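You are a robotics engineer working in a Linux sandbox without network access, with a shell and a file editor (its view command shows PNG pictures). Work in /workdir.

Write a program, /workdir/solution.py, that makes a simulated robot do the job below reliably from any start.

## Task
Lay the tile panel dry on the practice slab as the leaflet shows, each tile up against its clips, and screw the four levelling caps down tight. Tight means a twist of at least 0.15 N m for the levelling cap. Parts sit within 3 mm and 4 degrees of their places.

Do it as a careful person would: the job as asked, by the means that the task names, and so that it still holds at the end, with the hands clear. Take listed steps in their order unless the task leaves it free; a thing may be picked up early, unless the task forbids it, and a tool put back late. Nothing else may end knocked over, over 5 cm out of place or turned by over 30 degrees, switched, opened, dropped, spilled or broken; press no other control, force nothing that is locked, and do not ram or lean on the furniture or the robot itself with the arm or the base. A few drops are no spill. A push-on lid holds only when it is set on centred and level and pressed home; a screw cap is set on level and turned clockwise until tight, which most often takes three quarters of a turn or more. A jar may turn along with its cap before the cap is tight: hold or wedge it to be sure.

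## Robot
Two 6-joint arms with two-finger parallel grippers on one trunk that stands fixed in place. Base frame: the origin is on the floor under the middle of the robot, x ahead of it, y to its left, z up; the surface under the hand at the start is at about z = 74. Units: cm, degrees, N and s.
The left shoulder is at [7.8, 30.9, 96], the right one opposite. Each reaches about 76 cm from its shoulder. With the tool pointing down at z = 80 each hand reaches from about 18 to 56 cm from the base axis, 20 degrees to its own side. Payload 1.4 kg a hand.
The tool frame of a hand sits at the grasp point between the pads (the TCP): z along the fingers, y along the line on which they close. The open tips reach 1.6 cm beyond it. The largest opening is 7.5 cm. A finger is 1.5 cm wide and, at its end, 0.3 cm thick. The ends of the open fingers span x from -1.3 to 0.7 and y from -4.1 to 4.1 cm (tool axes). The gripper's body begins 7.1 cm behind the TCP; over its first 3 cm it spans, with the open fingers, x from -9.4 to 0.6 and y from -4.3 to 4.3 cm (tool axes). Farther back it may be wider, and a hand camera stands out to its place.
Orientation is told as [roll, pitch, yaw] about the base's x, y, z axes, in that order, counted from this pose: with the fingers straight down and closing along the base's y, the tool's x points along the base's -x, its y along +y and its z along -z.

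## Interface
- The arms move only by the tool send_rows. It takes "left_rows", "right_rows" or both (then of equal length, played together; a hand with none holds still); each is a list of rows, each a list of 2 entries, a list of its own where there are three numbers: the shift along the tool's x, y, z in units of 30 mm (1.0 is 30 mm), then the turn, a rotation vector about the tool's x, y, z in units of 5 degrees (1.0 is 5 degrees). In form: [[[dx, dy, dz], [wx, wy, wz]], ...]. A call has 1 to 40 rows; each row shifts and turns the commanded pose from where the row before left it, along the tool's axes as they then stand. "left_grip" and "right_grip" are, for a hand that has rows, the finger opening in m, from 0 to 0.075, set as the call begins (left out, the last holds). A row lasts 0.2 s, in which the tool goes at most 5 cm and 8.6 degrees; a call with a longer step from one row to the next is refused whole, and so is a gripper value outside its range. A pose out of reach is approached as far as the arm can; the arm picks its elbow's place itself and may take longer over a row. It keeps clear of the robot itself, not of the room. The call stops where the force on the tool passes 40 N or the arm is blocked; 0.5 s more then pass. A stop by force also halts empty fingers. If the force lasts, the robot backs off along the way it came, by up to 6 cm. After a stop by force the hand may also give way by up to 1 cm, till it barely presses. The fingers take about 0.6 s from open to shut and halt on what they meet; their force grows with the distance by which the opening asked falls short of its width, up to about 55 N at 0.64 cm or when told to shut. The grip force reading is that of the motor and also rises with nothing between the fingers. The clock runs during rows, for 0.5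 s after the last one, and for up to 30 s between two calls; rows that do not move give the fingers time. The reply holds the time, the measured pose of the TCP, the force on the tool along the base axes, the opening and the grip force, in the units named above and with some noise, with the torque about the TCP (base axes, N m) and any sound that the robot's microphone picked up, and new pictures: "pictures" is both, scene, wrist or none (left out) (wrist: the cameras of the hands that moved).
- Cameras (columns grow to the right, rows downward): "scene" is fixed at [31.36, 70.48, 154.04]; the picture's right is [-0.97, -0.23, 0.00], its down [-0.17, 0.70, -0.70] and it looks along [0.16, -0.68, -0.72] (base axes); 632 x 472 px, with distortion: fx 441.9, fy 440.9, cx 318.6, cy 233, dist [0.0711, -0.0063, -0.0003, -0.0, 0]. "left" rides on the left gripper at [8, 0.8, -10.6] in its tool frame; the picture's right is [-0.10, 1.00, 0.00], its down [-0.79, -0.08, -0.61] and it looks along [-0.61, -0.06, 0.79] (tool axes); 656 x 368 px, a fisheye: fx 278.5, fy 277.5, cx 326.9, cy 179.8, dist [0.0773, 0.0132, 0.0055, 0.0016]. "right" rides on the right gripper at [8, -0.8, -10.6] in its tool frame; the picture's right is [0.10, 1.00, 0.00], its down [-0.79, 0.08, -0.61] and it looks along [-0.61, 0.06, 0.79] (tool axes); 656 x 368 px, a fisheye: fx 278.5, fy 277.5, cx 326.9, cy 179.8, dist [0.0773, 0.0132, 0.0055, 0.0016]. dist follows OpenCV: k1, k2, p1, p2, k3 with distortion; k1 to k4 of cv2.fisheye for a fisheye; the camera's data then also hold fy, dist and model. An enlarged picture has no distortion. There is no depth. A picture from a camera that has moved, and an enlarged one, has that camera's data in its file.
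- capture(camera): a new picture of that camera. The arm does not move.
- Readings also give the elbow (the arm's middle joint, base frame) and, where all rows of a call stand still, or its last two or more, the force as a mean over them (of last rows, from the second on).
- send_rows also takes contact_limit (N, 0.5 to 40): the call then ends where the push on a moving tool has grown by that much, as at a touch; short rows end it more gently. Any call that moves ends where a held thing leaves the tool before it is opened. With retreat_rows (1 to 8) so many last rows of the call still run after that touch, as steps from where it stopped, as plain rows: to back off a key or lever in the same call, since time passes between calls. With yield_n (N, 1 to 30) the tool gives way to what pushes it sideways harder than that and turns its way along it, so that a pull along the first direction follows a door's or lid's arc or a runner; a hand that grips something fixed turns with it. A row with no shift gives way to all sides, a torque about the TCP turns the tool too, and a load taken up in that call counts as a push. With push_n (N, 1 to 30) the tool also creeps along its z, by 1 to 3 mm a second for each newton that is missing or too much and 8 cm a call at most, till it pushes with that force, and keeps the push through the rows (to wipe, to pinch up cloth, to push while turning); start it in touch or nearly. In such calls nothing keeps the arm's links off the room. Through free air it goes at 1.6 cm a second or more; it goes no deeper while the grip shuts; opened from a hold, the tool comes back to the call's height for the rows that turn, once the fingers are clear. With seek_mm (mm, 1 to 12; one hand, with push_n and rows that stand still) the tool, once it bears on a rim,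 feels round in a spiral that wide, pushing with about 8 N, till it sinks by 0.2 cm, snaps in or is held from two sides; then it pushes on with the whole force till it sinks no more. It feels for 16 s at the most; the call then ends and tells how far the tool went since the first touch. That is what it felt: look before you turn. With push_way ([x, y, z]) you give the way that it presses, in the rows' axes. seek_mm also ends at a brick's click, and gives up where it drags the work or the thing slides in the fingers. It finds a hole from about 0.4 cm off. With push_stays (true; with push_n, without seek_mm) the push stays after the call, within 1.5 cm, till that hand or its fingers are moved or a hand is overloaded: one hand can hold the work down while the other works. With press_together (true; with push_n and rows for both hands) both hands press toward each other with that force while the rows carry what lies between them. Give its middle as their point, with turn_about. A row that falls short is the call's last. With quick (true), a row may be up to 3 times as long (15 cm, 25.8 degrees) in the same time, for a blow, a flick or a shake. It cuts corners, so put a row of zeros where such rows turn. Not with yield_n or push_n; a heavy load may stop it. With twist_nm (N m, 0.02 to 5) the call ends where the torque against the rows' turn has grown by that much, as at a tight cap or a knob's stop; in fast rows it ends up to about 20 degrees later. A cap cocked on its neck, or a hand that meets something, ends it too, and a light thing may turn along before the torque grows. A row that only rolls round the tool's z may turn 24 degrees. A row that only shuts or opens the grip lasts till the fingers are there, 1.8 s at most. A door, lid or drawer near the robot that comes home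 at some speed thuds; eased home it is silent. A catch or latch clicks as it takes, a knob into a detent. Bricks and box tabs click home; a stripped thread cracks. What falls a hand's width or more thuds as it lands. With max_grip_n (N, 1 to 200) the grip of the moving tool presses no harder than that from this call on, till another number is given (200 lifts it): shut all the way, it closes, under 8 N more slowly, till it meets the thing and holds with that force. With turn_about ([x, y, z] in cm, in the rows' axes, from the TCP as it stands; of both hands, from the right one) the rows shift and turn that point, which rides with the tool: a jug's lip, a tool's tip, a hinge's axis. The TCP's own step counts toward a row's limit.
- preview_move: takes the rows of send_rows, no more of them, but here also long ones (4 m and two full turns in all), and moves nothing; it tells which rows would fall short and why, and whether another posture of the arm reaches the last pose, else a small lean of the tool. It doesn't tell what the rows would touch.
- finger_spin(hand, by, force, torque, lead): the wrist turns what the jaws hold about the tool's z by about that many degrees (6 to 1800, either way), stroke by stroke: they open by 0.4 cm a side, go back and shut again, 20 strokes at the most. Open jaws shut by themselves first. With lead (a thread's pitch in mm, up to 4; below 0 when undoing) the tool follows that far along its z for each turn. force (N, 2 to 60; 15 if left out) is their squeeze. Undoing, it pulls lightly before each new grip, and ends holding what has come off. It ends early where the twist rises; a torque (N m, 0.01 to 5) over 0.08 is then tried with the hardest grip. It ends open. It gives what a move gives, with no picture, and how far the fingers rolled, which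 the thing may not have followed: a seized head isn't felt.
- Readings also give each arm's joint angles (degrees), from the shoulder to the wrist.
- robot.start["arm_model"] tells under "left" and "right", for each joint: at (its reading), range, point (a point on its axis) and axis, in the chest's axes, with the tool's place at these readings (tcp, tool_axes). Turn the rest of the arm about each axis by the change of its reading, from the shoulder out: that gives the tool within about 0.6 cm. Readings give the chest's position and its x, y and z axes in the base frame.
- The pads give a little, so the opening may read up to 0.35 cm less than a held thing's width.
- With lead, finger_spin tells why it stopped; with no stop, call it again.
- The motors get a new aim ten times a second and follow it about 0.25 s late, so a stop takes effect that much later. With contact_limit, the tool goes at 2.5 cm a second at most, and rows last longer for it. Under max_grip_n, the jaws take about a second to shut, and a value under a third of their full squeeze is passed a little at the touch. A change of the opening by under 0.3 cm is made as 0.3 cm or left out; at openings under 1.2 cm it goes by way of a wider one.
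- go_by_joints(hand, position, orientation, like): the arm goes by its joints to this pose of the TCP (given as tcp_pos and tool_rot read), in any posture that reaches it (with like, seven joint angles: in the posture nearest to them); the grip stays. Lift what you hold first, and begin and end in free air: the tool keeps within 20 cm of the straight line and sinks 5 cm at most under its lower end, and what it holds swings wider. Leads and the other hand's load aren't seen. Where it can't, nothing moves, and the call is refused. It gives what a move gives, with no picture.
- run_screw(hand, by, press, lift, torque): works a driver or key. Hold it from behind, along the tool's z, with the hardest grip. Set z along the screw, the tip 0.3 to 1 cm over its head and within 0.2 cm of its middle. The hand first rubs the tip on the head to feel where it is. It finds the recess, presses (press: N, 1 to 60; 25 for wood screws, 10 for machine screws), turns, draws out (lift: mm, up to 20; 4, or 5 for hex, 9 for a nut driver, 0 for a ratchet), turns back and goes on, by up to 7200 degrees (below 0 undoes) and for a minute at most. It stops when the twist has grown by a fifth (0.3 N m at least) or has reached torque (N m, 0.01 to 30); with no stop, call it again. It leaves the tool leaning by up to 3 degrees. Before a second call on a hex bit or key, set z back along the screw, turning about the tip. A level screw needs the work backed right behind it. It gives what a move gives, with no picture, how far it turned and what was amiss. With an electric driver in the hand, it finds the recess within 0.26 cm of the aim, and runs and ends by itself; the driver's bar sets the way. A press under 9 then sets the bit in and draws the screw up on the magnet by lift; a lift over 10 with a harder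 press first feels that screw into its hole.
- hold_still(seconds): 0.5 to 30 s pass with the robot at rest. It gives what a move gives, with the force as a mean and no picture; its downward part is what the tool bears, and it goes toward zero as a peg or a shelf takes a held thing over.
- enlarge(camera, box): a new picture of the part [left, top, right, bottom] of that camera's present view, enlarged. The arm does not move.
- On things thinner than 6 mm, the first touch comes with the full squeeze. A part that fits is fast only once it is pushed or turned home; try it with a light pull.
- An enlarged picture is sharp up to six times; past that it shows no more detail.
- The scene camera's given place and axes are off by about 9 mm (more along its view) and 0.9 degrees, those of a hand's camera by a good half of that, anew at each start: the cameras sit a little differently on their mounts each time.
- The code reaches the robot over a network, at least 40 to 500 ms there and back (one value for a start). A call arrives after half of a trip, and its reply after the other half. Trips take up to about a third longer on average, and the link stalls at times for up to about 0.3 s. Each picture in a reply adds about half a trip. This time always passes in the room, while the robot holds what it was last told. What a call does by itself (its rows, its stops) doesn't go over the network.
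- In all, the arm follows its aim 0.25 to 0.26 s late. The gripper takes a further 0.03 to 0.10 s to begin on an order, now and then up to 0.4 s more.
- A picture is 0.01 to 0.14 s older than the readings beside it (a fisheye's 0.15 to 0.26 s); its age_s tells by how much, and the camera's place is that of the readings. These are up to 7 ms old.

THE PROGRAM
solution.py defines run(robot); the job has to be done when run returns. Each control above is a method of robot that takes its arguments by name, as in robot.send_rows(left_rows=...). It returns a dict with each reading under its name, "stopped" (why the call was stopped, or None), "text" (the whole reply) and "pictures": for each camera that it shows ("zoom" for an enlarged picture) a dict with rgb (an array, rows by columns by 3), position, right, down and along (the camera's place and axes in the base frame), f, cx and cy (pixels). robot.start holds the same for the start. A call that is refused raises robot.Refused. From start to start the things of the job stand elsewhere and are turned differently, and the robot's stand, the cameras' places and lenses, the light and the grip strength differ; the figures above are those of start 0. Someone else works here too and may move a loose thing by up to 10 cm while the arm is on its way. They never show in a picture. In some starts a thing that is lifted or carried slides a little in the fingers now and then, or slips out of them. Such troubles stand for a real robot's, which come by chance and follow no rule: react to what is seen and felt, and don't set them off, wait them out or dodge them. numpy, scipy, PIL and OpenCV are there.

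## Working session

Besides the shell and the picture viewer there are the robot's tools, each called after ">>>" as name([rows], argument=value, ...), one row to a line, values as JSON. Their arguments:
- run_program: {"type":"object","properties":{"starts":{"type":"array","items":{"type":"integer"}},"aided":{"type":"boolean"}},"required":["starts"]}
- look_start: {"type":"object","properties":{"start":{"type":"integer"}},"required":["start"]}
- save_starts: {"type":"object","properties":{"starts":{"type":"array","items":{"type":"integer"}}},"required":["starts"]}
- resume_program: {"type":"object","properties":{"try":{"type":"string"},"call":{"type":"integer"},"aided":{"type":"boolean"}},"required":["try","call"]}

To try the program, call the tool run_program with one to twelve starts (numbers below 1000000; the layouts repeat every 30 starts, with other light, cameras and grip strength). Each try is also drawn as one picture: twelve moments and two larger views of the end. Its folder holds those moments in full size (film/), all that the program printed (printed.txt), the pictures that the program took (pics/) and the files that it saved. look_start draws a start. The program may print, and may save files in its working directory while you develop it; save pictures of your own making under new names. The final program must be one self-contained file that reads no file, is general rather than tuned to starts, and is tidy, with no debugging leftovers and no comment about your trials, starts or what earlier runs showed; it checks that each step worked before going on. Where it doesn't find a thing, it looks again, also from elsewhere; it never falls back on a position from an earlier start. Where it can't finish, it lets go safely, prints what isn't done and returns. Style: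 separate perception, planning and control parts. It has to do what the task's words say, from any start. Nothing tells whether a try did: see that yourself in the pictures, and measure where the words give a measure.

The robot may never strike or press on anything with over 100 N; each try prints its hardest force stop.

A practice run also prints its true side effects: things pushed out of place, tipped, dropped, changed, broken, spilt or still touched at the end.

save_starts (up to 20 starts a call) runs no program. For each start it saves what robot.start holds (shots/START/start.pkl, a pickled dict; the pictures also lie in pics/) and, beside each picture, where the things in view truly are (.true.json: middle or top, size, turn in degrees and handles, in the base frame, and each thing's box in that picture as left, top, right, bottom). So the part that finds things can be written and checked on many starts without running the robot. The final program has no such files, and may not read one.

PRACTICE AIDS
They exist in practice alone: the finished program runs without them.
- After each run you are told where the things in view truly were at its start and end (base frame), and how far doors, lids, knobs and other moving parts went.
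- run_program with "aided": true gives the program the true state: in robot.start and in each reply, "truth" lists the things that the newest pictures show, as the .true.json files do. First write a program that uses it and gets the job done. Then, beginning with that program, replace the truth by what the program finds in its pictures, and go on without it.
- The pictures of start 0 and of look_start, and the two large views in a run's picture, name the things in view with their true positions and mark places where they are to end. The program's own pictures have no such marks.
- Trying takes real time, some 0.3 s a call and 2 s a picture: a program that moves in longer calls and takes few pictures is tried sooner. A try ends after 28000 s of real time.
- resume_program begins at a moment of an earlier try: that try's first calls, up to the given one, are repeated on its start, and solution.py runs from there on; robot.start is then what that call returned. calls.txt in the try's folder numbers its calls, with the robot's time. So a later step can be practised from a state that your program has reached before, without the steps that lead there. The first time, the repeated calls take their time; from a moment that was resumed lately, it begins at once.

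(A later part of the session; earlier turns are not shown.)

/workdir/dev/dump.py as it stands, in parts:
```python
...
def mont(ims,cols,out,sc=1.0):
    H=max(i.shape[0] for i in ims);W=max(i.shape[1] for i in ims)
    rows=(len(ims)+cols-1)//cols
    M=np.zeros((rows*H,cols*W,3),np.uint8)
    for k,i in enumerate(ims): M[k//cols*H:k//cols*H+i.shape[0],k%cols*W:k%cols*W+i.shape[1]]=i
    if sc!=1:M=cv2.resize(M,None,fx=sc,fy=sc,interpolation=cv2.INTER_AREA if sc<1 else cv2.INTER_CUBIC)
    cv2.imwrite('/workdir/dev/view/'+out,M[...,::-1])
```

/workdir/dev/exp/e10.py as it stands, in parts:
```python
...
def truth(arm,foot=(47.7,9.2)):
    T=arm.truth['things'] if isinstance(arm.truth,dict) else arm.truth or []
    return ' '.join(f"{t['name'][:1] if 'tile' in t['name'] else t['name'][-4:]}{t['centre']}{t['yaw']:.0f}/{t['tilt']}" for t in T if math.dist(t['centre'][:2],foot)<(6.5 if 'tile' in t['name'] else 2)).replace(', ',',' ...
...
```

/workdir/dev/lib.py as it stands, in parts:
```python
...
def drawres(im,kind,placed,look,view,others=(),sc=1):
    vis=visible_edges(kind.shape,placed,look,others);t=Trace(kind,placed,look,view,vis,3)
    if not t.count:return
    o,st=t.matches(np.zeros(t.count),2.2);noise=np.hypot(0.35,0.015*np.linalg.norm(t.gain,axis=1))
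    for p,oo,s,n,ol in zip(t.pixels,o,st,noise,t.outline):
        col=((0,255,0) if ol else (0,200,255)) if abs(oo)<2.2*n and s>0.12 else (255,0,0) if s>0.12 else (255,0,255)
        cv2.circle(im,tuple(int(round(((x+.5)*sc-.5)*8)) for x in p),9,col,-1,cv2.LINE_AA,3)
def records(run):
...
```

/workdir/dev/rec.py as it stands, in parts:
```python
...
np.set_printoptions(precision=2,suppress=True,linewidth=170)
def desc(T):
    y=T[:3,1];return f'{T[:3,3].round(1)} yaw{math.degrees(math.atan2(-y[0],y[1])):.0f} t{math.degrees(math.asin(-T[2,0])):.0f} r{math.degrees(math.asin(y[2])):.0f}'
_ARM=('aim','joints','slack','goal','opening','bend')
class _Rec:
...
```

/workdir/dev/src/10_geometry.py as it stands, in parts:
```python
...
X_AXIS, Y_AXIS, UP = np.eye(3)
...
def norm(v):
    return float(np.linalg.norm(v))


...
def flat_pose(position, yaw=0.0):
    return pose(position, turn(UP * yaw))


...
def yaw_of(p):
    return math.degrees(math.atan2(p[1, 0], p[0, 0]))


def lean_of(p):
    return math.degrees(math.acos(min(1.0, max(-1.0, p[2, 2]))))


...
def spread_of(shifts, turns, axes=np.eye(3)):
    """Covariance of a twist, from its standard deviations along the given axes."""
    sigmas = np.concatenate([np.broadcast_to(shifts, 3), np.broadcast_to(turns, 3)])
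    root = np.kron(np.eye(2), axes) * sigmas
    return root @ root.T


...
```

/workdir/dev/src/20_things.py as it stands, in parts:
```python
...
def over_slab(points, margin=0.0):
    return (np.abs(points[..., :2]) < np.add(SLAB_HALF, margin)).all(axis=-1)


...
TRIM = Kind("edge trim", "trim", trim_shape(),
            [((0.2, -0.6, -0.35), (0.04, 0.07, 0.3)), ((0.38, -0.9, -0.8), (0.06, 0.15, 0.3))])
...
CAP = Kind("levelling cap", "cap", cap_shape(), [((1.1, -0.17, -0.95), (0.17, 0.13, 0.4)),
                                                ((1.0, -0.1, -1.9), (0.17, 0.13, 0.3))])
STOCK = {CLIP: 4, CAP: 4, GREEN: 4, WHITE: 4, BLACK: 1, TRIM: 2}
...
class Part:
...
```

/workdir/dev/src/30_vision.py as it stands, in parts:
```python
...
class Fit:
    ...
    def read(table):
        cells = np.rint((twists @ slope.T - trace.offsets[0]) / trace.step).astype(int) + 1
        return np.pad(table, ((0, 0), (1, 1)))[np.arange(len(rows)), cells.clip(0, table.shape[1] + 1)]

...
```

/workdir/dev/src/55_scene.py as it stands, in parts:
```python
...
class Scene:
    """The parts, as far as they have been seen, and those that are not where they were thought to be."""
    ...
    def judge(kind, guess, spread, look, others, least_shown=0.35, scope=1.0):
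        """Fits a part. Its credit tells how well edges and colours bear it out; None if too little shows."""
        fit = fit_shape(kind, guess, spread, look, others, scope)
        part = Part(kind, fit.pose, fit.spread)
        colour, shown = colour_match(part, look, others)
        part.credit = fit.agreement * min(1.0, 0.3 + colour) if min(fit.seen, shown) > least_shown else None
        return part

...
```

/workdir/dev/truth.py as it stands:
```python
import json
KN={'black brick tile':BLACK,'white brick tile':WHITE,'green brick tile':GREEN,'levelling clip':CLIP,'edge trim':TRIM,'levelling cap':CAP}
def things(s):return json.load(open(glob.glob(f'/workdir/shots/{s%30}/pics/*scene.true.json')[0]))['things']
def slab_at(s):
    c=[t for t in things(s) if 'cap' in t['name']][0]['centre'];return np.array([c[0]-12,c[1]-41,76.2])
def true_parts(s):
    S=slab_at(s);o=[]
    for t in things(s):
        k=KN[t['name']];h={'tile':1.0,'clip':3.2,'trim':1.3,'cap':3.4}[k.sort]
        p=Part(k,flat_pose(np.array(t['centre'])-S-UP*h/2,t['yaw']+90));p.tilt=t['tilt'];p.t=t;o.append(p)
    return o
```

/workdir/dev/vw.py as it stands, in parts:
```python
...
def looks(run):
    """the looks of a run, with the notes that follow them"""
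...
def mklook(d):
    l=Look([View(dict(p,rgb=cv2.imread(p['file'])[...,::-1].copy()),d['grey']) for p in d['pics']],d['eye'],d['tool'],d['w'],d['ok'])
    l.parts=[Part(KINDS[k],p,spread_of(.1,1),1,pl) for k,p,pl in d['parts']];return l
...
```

View /workdir/dev/view/a.png

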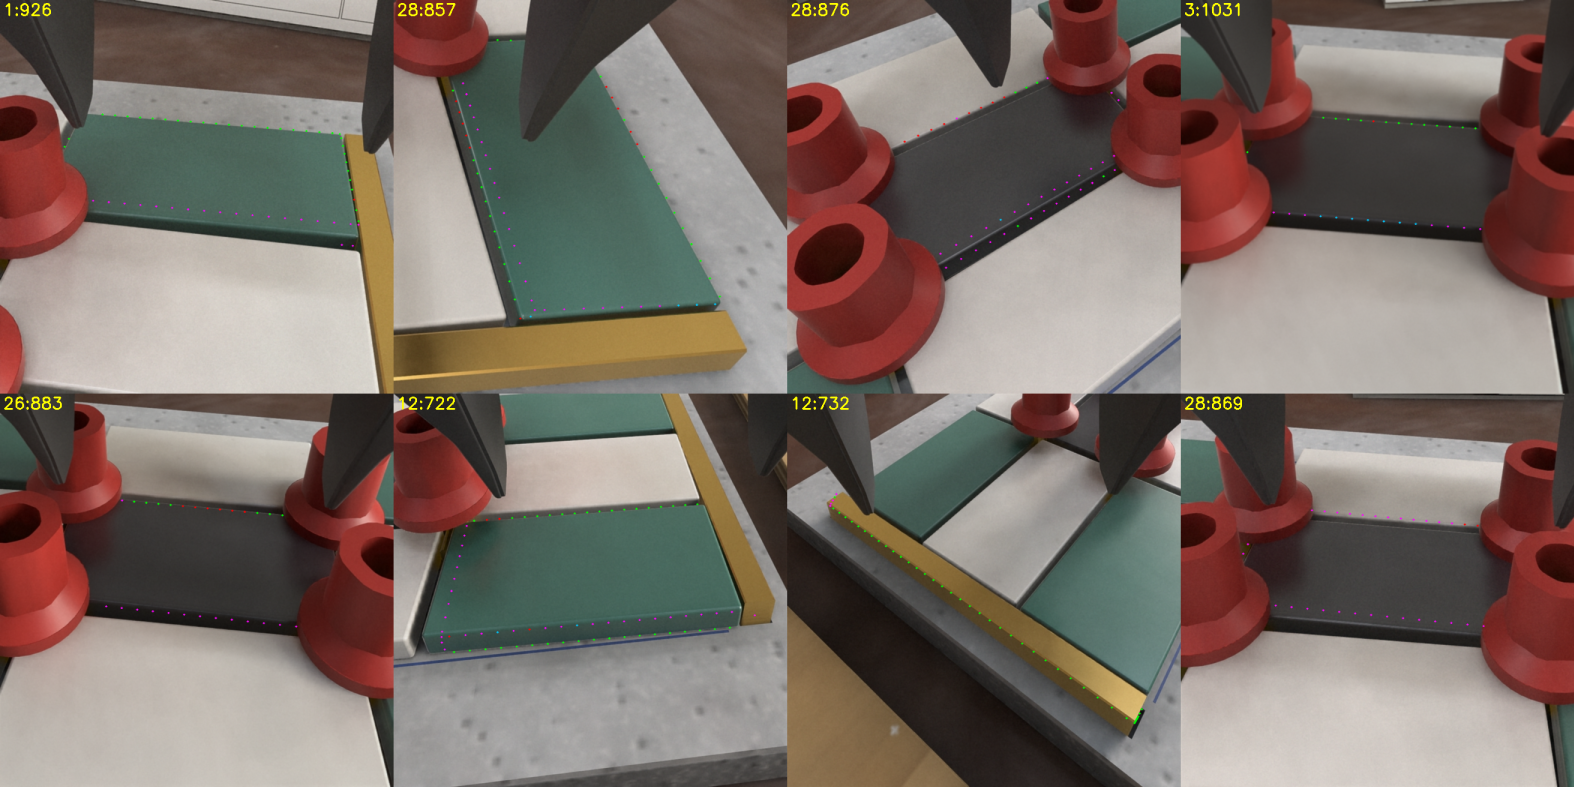

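```bash
cd /workdir/dev; cat > t41.py <<'EOF'
# scene list vs truth over a run: prints changes of false parts / missed parts
exec(open('/workdir/dev/vw.py').read().split("if __name__")[0]);exec(open('/workdir/dev/truth.py').read())
def truths(run):
    o={}
    for e in records(run):
        if e[0] not in('note','refused') and e[2].get('truth'):o[e[2]['_n']]=[t for t in e[2]['truth'] if t['name'] in KN]
    return o
def slab_of(run):
    s=int(run.split('start')[1])%30;return np.array(SL[s]+(76.2,))
SL={1:(50,4),3:(50,4),6:(55,4),8:(50,-11),9:(50,-11),11:(45,4),12:(55,9),14:(47,-11),16:(45,-1),19:(50,-6),26:(55,-6),28:(50,4)}
if __name__=='__main__':
  for run in sys.argv[1:]:
    last=None;print('==',run)
    for d in looks(run):
        if d['n']<43:continue
        c={k.name:sum(p[0]==k.name for p in d['parts'])-v for k,v in STOCK.items()};c={k.split()[0 if 'tile' in k else 1]:v for k,v in c.items() if v}
        b=[tuple(p[1][:3,3].round(0)) for p in d['parts'] if 'black' in p[0] and not p[2] and p[1][2,3]<1]
        s=str(c)+' black '+' '.join('%d,%d,%d'%x for x in b)
        if s!=last:print('#%d'%d['n'],s,end=' | ')
        last=s
    print()
EOF
python3 t41.py 016_start{1,3,11,12,16,19,26,28} | sed "s/'//g" | cut -c1-900
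```

```text
== 016_start1
#43 {} black -11,-32,-1 | #46 {} black -11,-33,-1 | #72 {green: -1} black -11,-33,-1 | #104 {} black -11,-33,-1 | #238 {} black  | #248 {} black 0,0,0 | #258 {} black  | 
== 016_start3
#43 {} black -13,-32,-1 | #46 {} black -13,-33,-1 | #70 {clip: -1, green: -1, black: -1} black  | #99 {} black -15,-32,-2 | #164 {} black -14,-32,-2 | #209 {white: -1} black -14,-32,-2 | #240 {} black -14,-32,-2 | #264 {white: -1} black -14,-32,-2 | #278 {green: -1, white: -1} black -14,-32,-2 | #289 {white: -1} black -14,-32,-1 | #294 {} black -14,-32,-1 | #325 {} black  | #335 {} black 0,0,0 | #344 {} black  | #1041 {black: -1} black  | 
== 016_start11
#43 {} black -13,-32,-1 | #51 {} black -14,-32,-1 | #83 {} black -15,-31,-2 | #112 {} black -13,-31,-2 | #179 {} black -13,-31,-1 | #202 {} black  | #224 {} black 0,0,0 | #235 {} black  | 
== 016_start12
#43 {} black -14,-32,-1 | #46 {} black -14,-33,-1 | #51 {} black -15,-32,-1 | #68 {clip: -1, green: -1, black: -1} black  | #70 {clip: -2, green: -1, black: -1, trim: -1} black  | #73 {black: -1} black  | #78 {green: -1, black: -1} black  | #131 {} black 6,-18,-1 | #160 {} black 6,-19,-1 | #182 {} black 20,-30,-1 | #205 {black: -1} black  | #304 {green: -1, black: -1} black  | #311 {} black -15,-32,-1 | #316 {} black  | #326 {} black 0,0,0 | #337 {} black  | 
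== 016_start16
#43 {} black -10,-32,-1 | #46 {} black -11,-32,-1 | #49 {clip: -1, trim: -1} black -11,-32,-1 | #52 {} black -11,-32,-1 | #54 {clip: -1, trim: -1} black -11,-32,-1 | #57 {} black -11,-32,-1 | #62 {} black 6,-20,0 | #91 {trim: -1} black 6,-20,0 | #94 {black: -1} black  | #99 {} black -11,-31,-1 | #278 {} black  | #304 {} black 0,0,0 | #315 {} black  | 
== 016_start19
#43 {} black -17,-32,-1 | #49 {clip: -1, trim: -1} black -17,-32,-1 | #52 {} black -17,-32,-1 | #54 {trim: -1} black -17,-32,-1 | #57 {} black -17,-32,-1 | #59 {clip: -1, trim: -1} black -17,-32,-1 | #62 {} black -17,-32,-1 | #64 {clip: -1, trim: -1} black -17,-32,-1 | #67 {} black -17,-32,-1 | #69 {clip: -1, trim: -1} black -17,-32,-1 | #72 {} black -17,-32,-1 | #75 {clip: -1, trim: -1} black -17,-32,-1 | #78 {} black -17,-32,-1 | #80 {clip: -1, trim: -1} black -17,-32,-1 | #83 {} black -17,-32,-1 | #85 {clip: -1, trim: -1} black -18,-33,-1 | #88 {} black -18,-33,-1 | #90 {clip: -1, trim: -1} black -17,-33,-1 | #93 {} black -17,-33,-1 | #98 {trim: -1} black -18,-33,-1 | #127 {} black -18,-33,-1 | #132 {} black -19,-33,-2 | #251 {} black  | #261 {} black 0,0,0 | #270 {} black  | #461 {green: -1} black  | #486 {} black  | #548 {cap: -1} black  | #596 {cap: -1, green: -1} black  | #598 {gr
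== 016_start26
#43 {} black -10,-32,-1 | #51 {clip: -2} black -11,-32,-1 | #85 {clip: -1} black -11,-32,-1 | #115 {clip: -3, black: -1} black  | #134 {clip: -1, black: -1} black  | #138 {clip: -1, green: -1, black: -1} black  | #140 {clip: -1, black: -1} black  | #143 {black: -1} black  | #148 {} black -11,-32,-1 | #245 {} black -4,-19,-1 | #263 {black: -1} black  | #267 {} black -10,-33,-2 | #272 {} black  | #282 {} black 0,0,0 | #293 {} black  | #298 {green: -1} black  | #332 {} black  | #892 {black: -1} black  | 
== 016_start28
#43 {} black -12,-32,-1 | #73 {green: -1, black: -1} black  | #107 {white: -2} black 6,-20,0 | #136 {white: -2, black: -1} black  | #158 {white: -1, black: -1} black  | #216 {black: -1} black  | #294 {green: -1, black: -1} black  | #296 {black: -1} black  | #301 {} black -12,-33,-1 | #307 {} black  | #317 {} black 0,0,0 | #328 {} black  | #879 {} black 0,0,0 | #914 {} black 0,0,1 | #950 {} black  | 
```

```bash
cd /workdir/dev; cat > t42.py <<'EOF'
# part estimates vs truth, per look: error of parts as the scene has them at the next look
exec(open('/workdir/dev/t41.py').read().split("if __name__")[0])
H={'tile':1.0,'clip':3.2,'trim':1.3,'cap':3.4}
def tparts(T,S):
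    o=[]
    for t in T:
        k=KN[t['name']];p=Part(k,flat_pose(np.array(t['centre'])-S-UP*H[k.sort]/2,t['yaw']+90),spread_of(.1,1));p.tilt=t['tilt'];o.append(p)
    return o
def tlooks(run):
    TR=truths(run);S=slab_of(run);L=looks(run)
    for d in L:
        T=TR.get(d['n']-d['nv']+1) or TR.get(d['n']) or [];d['true']=tparts(T,S)
    return L
if __name__=='__main__':
  for run in sys.argv[1:]:
    print('==',run);c=0
    for d in tlooks(run):
        if d['ok'] or d['w']<3:continue
        l=mklook(d);o=[]
        for p in sorted(d['true'],key=lambda p:norm(p.centre-l.eye[:3,3])):
            if p.tilt or norm(p.centre-l.eye[:3,3])>35 or p.kind is CAP or over_slab(p.centre):continue
            q=Scene.judge(p.kind,p.pose,spread_of((.4,.4,.03),(.2,.2,3)),l,[q for q in d['true'] if q is not p])
            if q.credit and q.credit>.7:o.append('%s@%.0f %s'%(p.kind.sort,norm(p.centre-l.eye[:3,3]),(q.centre-p.centre)[:2].round(1)))
        print(d['n'],d['hand'][0],desc(d['tool']) if 0 else d['tool'][:3,3].round(0),*o[:4]);c+=1
        if c>5:break
EOF
python3 t42.py 016_start{9,3,12,19,26,28}
```

```text
Traceback (most recent call last):
  File "/workdir/dev/t42.py", line 2, in <module>
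    exec(open('/workdir/dev/t41.py').read().split("if __name__")[0])
    ~~~~^^^^^^^^^^^^^^^^^^^^^^^^^^^^^^^^^^^^^^^^^^^^^^^^^^^^^^^^^^^^
  File "<string>", line 2
    exec(open('/workdir/dev/vw.py').read().split("
                                                 ^
SyntaxError: unterminated string literal (detected at line 2)
```

```bash
cd /workdir/dev; python3 - <<'EOF'
vw=open('vw.py').read().split("if __name__")[0]
a=open('t41.py').read();b=open('t42.py').read()
lib2=vw+open('truth.py').read()+a[a.index('def truths'):a.index("if __name__=='__main__':")]+b[b.index("H={"):b.index("if __name__=='__main__':")]
lib2+='''def desc(T):
    y=T[:3,1];return f'{T[:3,3].round(1)} yaw{math.degrees(math.atan2(-y[0],y[1])):.0f} t{math.degrees(math.asin(-T[2,0])):.0f} r{math.degrees(math.asin(y[2])):.0f}'
'''
open('lib2.py','w').write(lib2)
hd="exec(open('/workdir/dev/lib2.py').read())\n"
open('t41.py','w').write(hd+a[a.index("if __name__=='__main__':"):]);open('t42.py','w').write(hd+b[b.index("if __name__=='__main__':"):])
EOF
python3 t42.py 016_start{9,3,12,19,26,28}
```

```text
== 016_start9
46 r [  6. -34.   6.] trim@18 [-0.1 -0. ] tile@24 [-1.   0.1] tile@32 [-0.2 -0.1]
52 r [  5. -34.   6.] trim@18 [-0.1 -0.1] tile@31 [-0.1 -0.1]
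57 r [  6. -34.   6.] trim@18 [-0.2  0. ] tile@23 [-1.1  0. ] tile@31 [-0.3 -0.1]
62 r [  5. -34.   6.] trim@18 [-0.1 -0.1] tile@31 [-0.2 -0.1]
67 r [  5. -34.   6.] trim@18 [-0.1  0. ] tile@31 [-0.2 -0. ]
72 r [  5. -34.   6.] trim@18 [-0.1  0. ] tile@31 [-0.1 -0. ]
== 016_start3
46 r [  2. -41.   6.] clip@17 [-0.  -0.1] clip@19 [ 0.  -0.2] trim@19 [0.1 0. ] trim@19 [ 0.1 -0. ]
99 r [  3. -34.   6.] clip@18 [-0.1 -0. ] clip@19 [-0.1  0. ] trim@20 [-0.  0.] clip@26 [-0.   0.2]
245 l [-1. 40.  4.] tile@15 [0. 0.] tile@23 [-0.1 -0. ]
618 r [-11. -45.   6.]
623 r [-12. -44.   4.]
== 016_start12
342 l [ 1. 40.  4.] tile@14 [-0.  0.] tile@23 [-0.1 -0. ]
569 l [12. 35.  7.]
590 l [11. 41.  7.]
610 l [14. 28.  7.]
631 l [15. 22.  5.]
636 l [16. 22.  4.]
== 016_start19
46 r [  5. -29.   6.] trim@20 [0. 0.] clip@21 [-0.3 -0.3] tile@22 [-0.1 -0.1]
52 r [  5. -29.   6.] trim@20 [-0.  0.] clip@21 [-0.3 -0.3] tile@22 [-0.1 -0. ]
57 r [  5. -29.   6.] trim@20 [-0.  0.] clip@21 [-0.3 -0.3] tile@22 [-0.1 -0.1] tile@35 [-0.2 -0.1]
62 r [  5. -29.   6.] trim@20 [-0.1  0.1] clip@21 [-0.3 -0.3] tile@22 [-0.1 -0. ]
67 r [  5. -29.   6.] trim@20 [-0.  0.] clip@21 [-0.4 -0.3] tile@22 [-0.2 -0. ]
72 r [  5. -29.   6.] trim@20 [-0.1  0.1] clip@21 [-0.3 -0.2] tile@22 [-0.1 -0. ]
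== 016_start26
46 r [  5. -29.   6.] trim@20 [ 0.  -0.2] tile@23 [-0.1 -0. ]
78 r [ 10. -32.   6.] trim@18 [-0.1 -0.1] clip@19 [-0.2 -0.2]
109 r [ -0. -23.   7.]
188 r [  0. -49.   5.]
352 r [-9.  7.  4.] tile@32 [0.1 0.2]
545 l [11. 29.  7.]
== 016_start28
102 r [ 10. -39.   6.] trim@19 [-0.   0.1] clip@24 [-0.1  0.3] tile@30 [-0.  0.]
437 r [-15. -42.   6.] tile@18 [0. 0.]
442 r [-14. -42.   4.] tile@15 [-0.   0.1]
613 l [12. 35.  7.]
635 l [11. 41.  7.]
```

```bash
cd /workdir/dev; python3 - <<'EOF'
exec(open('/workdir/dev/lib2.py').read())
import re,collections
Q=[];gf=collections.Counter()
for d in sorted(glob.glob('/workdir/runs/01[126]_*')):
    for e in records(d):
        if e[0] not in('note','refused'):
            for h in('left','right'):
                if h+'_rows' in e[1]:Q.append((*np.delete(e[2][h+'_joint angles'],2),'body' in e[2]['text']))
Q=np.array(Q);print(Q.min(0),Q.max(0));A=Q[Q[:,0]>57];A=A[np.argsort(-A[:,0])];last=99
for q in A:
    if last-q[0]>1:print(q);last=q[0]
EOF
cd ../runs; cat 016_*/log.txt | grep -c "grip True"; grep "grip False" 016_*/log.txt | cut -c1-60 | tr '\n' ';'; echo; grep -c SLID 016_*/log.txt | tr '\n' ' '; g(){ awk -v a=$2 -v b=$3 '{if(match($0,/#[0-9]+/)){n=substr($0,RSTART+1,RLENGTH-1)+0} if(n>=a&&n<=b)print}' 016_start$1/log.txt | cut -c1-150; }; echo; g 6 43 73;  g 6 134 153; g 6 173 190 | tail -22
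```

```text
[ -41.7   -2.2   27.9  -59.7   35.8 -103.5    0. ] [ 79.2  74.7 161.9  79.7 139.4 107.4   1. ]
[ 79.2  54.2  48.9  50.  102.9 -12.7   0. ]
[ 77.8  54.8  54.2  43.9 102.1 -13.8   0. ]
[ 76.7  55.7  55.   43.2 101.6 -14.5   0. ]
[ 75.2  57.6  58.9  35.1 100.9 -15.6   0. ]
[ 61.6  68.1  45.3  41.4 127.7  51.7   0. ]
[ 60.   73.9  39.   37.6 125.6  54.7   0. ]
[ 58.9  59.1  63.4  24.9 119.5  61.5   0. ]
[ 57.8  63.   62.3  17.6 118.6  57.5   0. ]
445
016_start12/log.txt:   #256 grip False  [ 0. -0.  0.  0. -0.;016_start12/log.txt:   #416 grip False  [-0. -0.  0. -0. -0.;016_start16/log.txt:   #323 grip False  [ 0.  0.  0. -0.  0.;016_start16/log.txt:   #360 grip False  [ 0.  0.  0. -0.  0.;016_start16/log.txt:   #469 grip False  [-0. -0.  0.  0.  0.;016_start19/log.txt:   #494 grip False  [-0. -0. -0. -0.  0.;016_start19/log.txt:   #500 grip False  [ 0. -0. -0. -0.  0.;016_start28/log.txt:   #410 grip False  [-0. -0. -0. -0. -0.;016_start3/log.txt:   #400 grip False  [-0.  0.  0.  0. -0. ;016_start3/log.txt:   #484 grip False  [-0. -0.  0. -0.  0. ;016_start3/log.txt:   #703 grip False  [-0. -0.  0.  0.  0. ;016_start3/log.txt:   #706 grip False  [-0.  0.  0.  0. -0. ;016_start3/log.txt:   #712 grip False  [-0.  0. -0.  0.  0. ;
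016_start1/log.txt:1 016_start11/log.txt:3 016_start12/log.txt:0 016_start14/log.txt:0 016_start16/log.txt:0 016_start19/log.txt:0 016_start26/log.txt:0 016_start28/log.txt:3 016_start3/log.txt:3 016_start6/log.txt:1 016_start8/log.txt:0 016_start9/log.txt:0 
-- #45 t 94 real 203 cpu 19
#48 the edge trim at y = 16: right [  7.  -47.3  -0.3] yaw0 t14 r-40 cost 2.9 lean 40
   at 1 [ 0.09 -0.09  0.11 -0.81  0.13  0.26]
   width 0.0 1.0
-- #54 t 111 real 234 cpu 21
#64 the edge trim at y = 16: right [  5.4 -49.4  -1. ] yaw4 t7 r-44 cost 4.8 lean 44
   at 1 [ 0.27 -0.12  0.5  -1.08 -0.79 -0.05]
   width 0.0 1.0
-- #70 t 136 real 282 cpu 24
#73 the edge trim at y = 16: right [  6.2 -32.1   1. ] yaw90 t10 r-12 cost 3.8 lean 0
   at 1 [ 0.26  0.12  0.34  0.22 -0.39  0.04]
   width 0.87 1.0
#134 the edge trim at y = -16: no pick after the approach False
-- #134 t 243 real 480 cpu 33
#134 looking for edge trim [  7.6  -50.23  -2.05]
#137 the edge trim at y = -16: right [  1.2 -53.3  -0.4] yaw11 t30 r0 cost 7.2 lean 90
   at 0 [-0.08 -0.01 -0.01  0.01  0.17  0.15]
   width 1.2 1.3
   #142 grip True  [ 0.11 -0.02  0.01  0.03  0.12  0.21] True
   #145 grip True  [ 0.   -0.02  0.    0.03 -0.05  0.15] True
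  #145 put False [-12.9 -12.3   1.1] yaw61 t14 r-60 5.2 [0. 0. 0.]
   hover [ 0.2  -0.26  0.33  0.3  -0.14 -0.09]
   level 0.9 rise 0.21 [ 0.16  0.04  0.15  0.34 -0.21 -0.23]
   level -0.2 rise 0.65 [ 0.38  0.08  0.47  0.62 -1.35 -0.61]
   #152 grip True  [-0.    0.01  0.   -0.04 -0.01 -0.05] True
  #152 put False [-12.9 -12.3   1.1] yaw61 t14 r-60 5.2 [0. 0. 0.]
   hover [ 0.16  0.05  0.25  0.43 -0.41 -0.16]
   level 0.9 rise 0.17 [ 0.2   0.15  0.11  0.31 -0.32 -0.14]
   level -0.2 rise 0.75 [ 0.36  0.36  0.54  1.25 -0.89 -0.18]
   #173 grip True  [ 0.   -0.    0.01 -0.02  0.03  0.  ] True
  #173 put False [-12.9 -12.3   1.1] yaw60 t14 r-60 5.2 [0. 0. 0.]
   hover [ 0.13 -0.19 -0.04 -0.26  0.03 -0.64]
   level 0.9 rise 0.22 [ 0.24  0.13  0.19  0.13 -0.11 -0.29]
   level -0.2 rise 0.58 [ 0.25  0.26  0.45  0.48 -1.04  0.17]
-- #177 t 312 real 618 cpu 39
-- #177 t 312 real 619 cpu 40
-- #177 t 312 real 620 cpu 40
-- #177 t 312 real 621 cpu 42
-- #177 t 312 real 623 cpu 43
-- #177 t 312 real 624 cpu 44
-- #177 t 312 real 625 cpu 45
-- #177 t 312 real 626 cpu 45
-- #177 t 312 real 627 cpu 46
-- #177 t 312 real 628 cpu 47
Not done: the edge trim at y = -16 is not in place; the clip at x = 3, y = 5 is not in place; the clip at x = 3, y = -5 is not in place; the clip at x
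END #183 t 334 real 656 cpu 48
```

```bash
cd /workdir/dev; python3 - <<'EOF'
exec(open('/workdir/dev/lib2.py').read())
L=looks('016_start6');ims=[]
for n in (41,48,64,134,137,145):
    d=min(L,key=lambda d:abs(d['n']-n));l=mklook(d);v=l.views[0];im=img(v)
    for p in l.parts:
        if p.kind is TRIM:drawres(im,p.kind,p.pose,l,v,[q for q in l.parts if q is not p]);print(d['n'],d['ok'],p.centre,round(yaw_of(p.pose)),round(lean_of(p.pose)))
    im=im[::-1,::-1].copy();cv2.putText(im,str(d['n']),(5,25),0,.9,(255,255,0),2);ims.append(im)
mont(ims,2,'a.png')
last=None
for n,T in truths('016_start6').items():
    s=[(t['centre'],t['yaw'],t['tilt']) for t in T if 'trim' in t['name'] and t['centre'][1]<-35]
    if s and s!=last:print(n,s);last=s
EOF
```

```text
41 True [  6.73 -47.75  -0.67] -3 41
41 True [  6.5  -32.03  -0.31] 90 0
48 False [  7.21 -48.26  -1.41] -1 40
48 False [  6.49 -32.03  -0.34] 90 0
64 False [  7.66 -49.56  -2.27] 5 43
64 False [  6.44 -31.85  -0.51] 90 0
134 False [  7.6  -50.23  -2.05] 4 44
134 False [ 0.05 16.06  0.35] 0 2
137 True [ 0.05 16.06  0.35] 0 2
137 True [  7.37 -51.9   -1.56] 11 90
145 True [ 0.05 16.06  0.35] 0 2
145 True [-8.73 -7.53  2.48] 60 150
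0 [([62.0, -44.2, 74.5], 90.0, 90)]
52 [([62.1, -45.3, 74.5], -85.0, 90)]
53 [([62.1, -45.3, 74.5], 95.0, 90)]
65 [([62.3, -46.1, 74.5], 105.0, 90)]
66 [([62.3, -46.2, 74.5], 100.0, 90)]
68 [([62.5, -47.1, 74.5], -81.0, 90)]
69 [([62.6, -47.9, 74.5], -119.0, 90)]
139 [([62.6, -47.8, 74.5], 108.0, 90)]
140 [([62.6, -47.8, 77.3], 113.0, 90)]
141 [([62.6, -47.8, 77.3], 129.0, 90)]
```

View /workdir/dev/view/a.png

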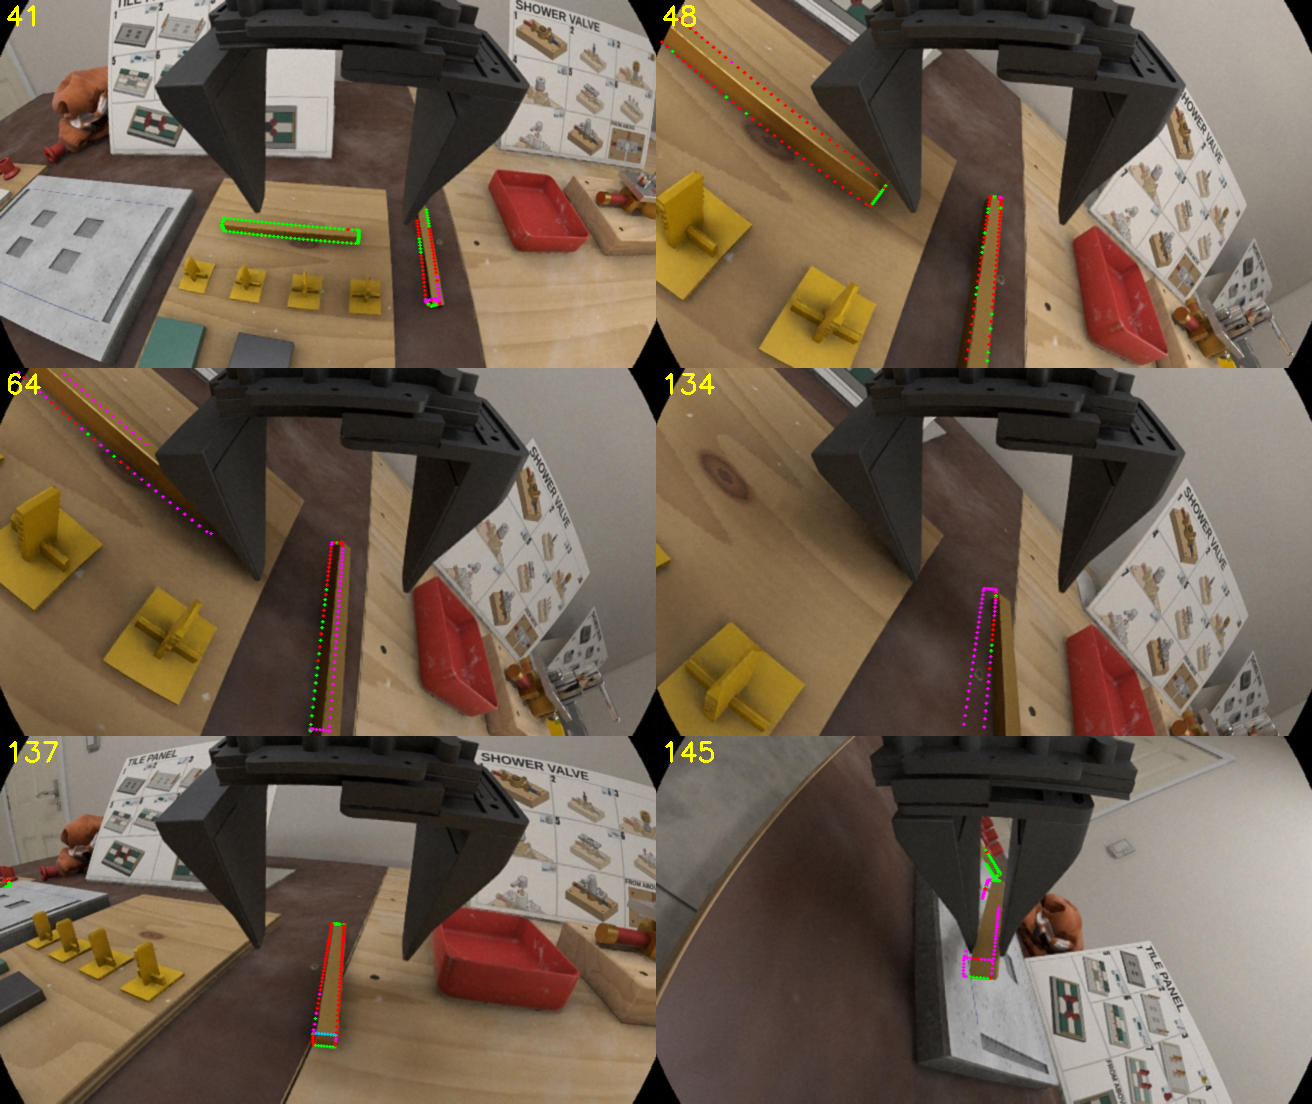

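```bash
cd /workdir/runs; g(){ awk -v a=$2 -v b=$3 '{if(match($0,/#[0-9]+/)){n=substr($0,RSTART+1,RLENGTH-1)+0} if(n>=a&&n<=b)print}' 016_start$1/log.txt | grep -v "level\|slide\|hover\|^--\|twist 0\|  seen" | cut -c1-140; }; echo S1; g 1 238 262; echo S12; g 12 46 72; echo S3; g 3 222 290; echo S19; g 19 432 690 | grep -v "inspect\|review"; cd ../dev; python3 - <<'EOF'
exec(open('/workdir/dev/lib2.py').read())
ims=[]
for run,n in ((1,258),(12,65),(3,261),(19,461),(19,596),(19,612)):
    d=min(looks(f'016_start{run}'),key=lambda d:abs(d['n']-n));l=mklook(d);v=l.views[0];im=img(v)
    for p in l.parts:
        if not p.placed:drawres(im,p.kind,p.pose,l,v,[q for q in l.parts if q is not p])
    im=im[::-1,::-1].copy();cv2.putText(im,f"{run}:{d['n']}",(5,25),0,.9,(255,255,0),2);ims.append(im)
mont(ims,2,'a.png')
EOF
```

```text
S1
   #238 grip True  [-0.    0.02  0.06 -0.26 -0.04 -0.09] True
   #241 grip True  [ 0.05 -0.   -0.05  0.01  0.07 -0.07] True
  #241 put True [ 0.  -2.   1.6] yaw90 t30 r-0 0.0 [ 0. -1.  0.]
   #248 grip True  [-0.01 -0.01  0.   -0.08  0.04  0.01] True
   #254 inspect None [0.92] [ 0.11  0.03 -0.03 -0.15  0.26 -0.01] sd [0.01 0.07 0.06 0.2  0.49 0.2 ] True True
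#258 the white tile in the middle row at y = 10: no pick after the approach False
#258 looking for white tile [ 3.18 -8.86  2.07]
S12
#46 the edge trim at y = 16: right [  5.4 -32.8   1.1] yaw87 t10 r-12 cost 3.7 lean 0
   at 0 [-0.09 -0.02  0.12 -0.03  0.15 -0.15]
   width 0.87 1.0
   #51 grip True  [-0.    0.    0.02 -0.37  0.01  0.05] True
   #54 grip True  [ 0.    0.    0.02  0.01 -0.08 -0.11] True
  #54 put False [-8.5 -7.7  2.2] yaw90 t10 r-0 2.0 [0. 0. 0.]
#65 the edge trim at y = 16: no pick after the approach False
#65 looking for edge trim [-8.5  -7.5   0.65]
#68 the edge trim at y = 16: no pick after the approach False
#68 looking for edge trim [-8.54 -3.35  0.37]
S3
   #223 inspect None [0.9] [-0.06  0.02  0.01 -0.5  -0.03 -0.07] sd [0.01 0.01 0.03 1.65 0.29 0.26] True True
#228 the white tile in the middle row at y = -10: left [-1.2 40.   0.8] yaw2 t30 r-0 cost 0.3 lean 0
   at 0 [-0.08  0.13 -0.01 -0.22  0.13  0.02]
   width 4.9 5.0
#232 STOPPED in serve: stopped in row 7 (left hand): the held thing left the tool; the commanded pose is now the measured one
#235 looking for white tile [ 1.42 40.48  3.12]
#240 the white tile in the middle row at y = -10: left [-1.1 40.2  0.8] yaw2 t30 r-0 cost 0.3 lean 0
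   at 0 [-0.14  0.1   0.02 -0.03  0.33  0.37]
   width 4.9 5.0
   #245 grip True  [ 0.   -0.01  0.01  0.17  0.14  0.13] False
   #248 grip True  [-0.    0.    0.   -0.15  0.    0.05] True
  #248 put True [ 0.  -8.3  1.8] yaw-90 t30 r-0 0.0 [0. 1. 0.]
   #255 grip True  [-0.08  0.01  0.04  0.21  0.52  0.02] True
   #261 inspect None [0.96] [0.11 0.04 0.01 0.13 0.02 0.04] sd [0.01 0.07 0.06 0.2  0.39 0.15] True True
#261 no pick for the white tile in the middle row at y = 10 [ 7.38 11.69  1.18] 22.560556048889737
#261 looking for white tile [ 7.38 11.69  1.18]
S19
#440 the green tile in the near row at y = -10: left [-11.2  24.    0.8] yaw2 t30 r0 cost 1.4 lean 0
   refused
   refused
   refused
   refused
#441 STOPPED in serve: out of reach
   refused
   refused
   refused
   refused
#449 the green tile in the near row at y = -10: left [-12.7  24.    0.8] yaw2 t30 r-0 cost 0.8 lean 0
   at 0 [-0.1   0.05 -0.04  0.43  0.17 -0.15]
   width 4.92 5.0
   #454 grip True  [ 0.02 -0.01 -0.    0.35 -0.15 -0.18] True
#456 STOPPED in serve: stopped in row 8 (left hand): the held thing left the tool; the commanded pose is now the measured one
#459 looking for green tile [-5.09  9.28  5.33]
#486 the green tile in the near row at y = -10: left [-12.6  40.1   0.8] yaw-0 t30 r0 cost 0.9 lean 0
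   at 0 [-0.15  0.   -0.05  0.14  0.29  0.07]
   width 4.92 5.0
   #491 grip True  [ 0.01  0.01 -0.03  0.07 -0.13 -0.2 ] True
   #494 grip False  [-0. -0. -0. -0.  0.  0.] True
  #494 put True [-6.1 -8.4  1.7] yaw-90 t30 r0 0.5 [0. 1. 0.]
   #500 grip False  [ 0. -0. -0. -0.  0. -0.] True
  #511 push 0.65 ('right', '[-9.7 -9.4  1.9] yaw-0 t27 r0', np.float64(0.7))
   at 0 [-0.04 -0.11 -0.13 -0.12  0.02 -0.27]
   pushed 1.0 [-0.13 -0.08 -0.11  0.01  0.17 -0.06]
#532 the green tile in the near row at y = 10: left [-9.6 18.6  0.6] yaw-0 t-12 r-24 cost 4.8 lean 24
   at 1 [-0.03  0.4   0.94  0.22  0.7   0.78]
   width 5.49 5.0
#540 the green tile in the near row at y = 10: left [-10.2  18.6   0.6] yaw-0 t28 r-24 cost 5.5 lean 24
   at 1 [ 0.92 -0.22  0.95 -0.82 -2.64  0.17]
   width 5.49 5.0
#548 the green tile in the near row at y = 10: left [-10.1  18.6   0.6] yaw-0 t19 r-24 cost 6.1 lean 24
   at 1 [ 0.4   0.03  0.92 -0.65 -0.78  0.33]
   width 5.49 5.0
#557 the green tile in the near row at y = 10: left [-10.3  18.6   0.5] yaw-0 t35 r-24 cost 6.6 lean 24
   at 1 [ 0.9  -0.44  0.81 -1.33 -2.25 -0.05]
   width 5.49 5.0
#577 the green tile in the near row at y = 10: left [-9.9 18.6  0.6] yaw-0 t10 r-24 cost 7.2 lean 24
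   at 1 [-0.11  0.5   0.91  0.18  0.69  0.97]
   width 5.49 5.0
#586 the green tile in the near row at y = 10: left [-9.5 18.5  0.4] yaw0 t0 r-27 cost 11.5 lean 27
   at 1 [ 0.09  0.38  1.07 -0.03  0.37  0.77]
   width 5.49 5.0
#594 the green tile in the near row at y = 10: no pick after the approach False
#594 looking for green tile [-6.48 17.96 -0.63]
#610 the green tile in the near row at y = 10: no pick after the approach False
#625 looking for green tile [-6.83 18.69  1.04]
#657 the green tile in the near row at y = 10: left [-8.8 18.7  1.4] yaw2 t21 r-20 cost 1.8 lean 21
   at 0 [-0.01  0.16  0.06  0.06  0.2  -0.06]
   width 2.16 5.0
#661 STOPPED in serve: out of reach
#667 the green tile in the near row at y = 10: no pick after the approach False
#667 looking for green tile [-7.02 18.37  0.29]
```

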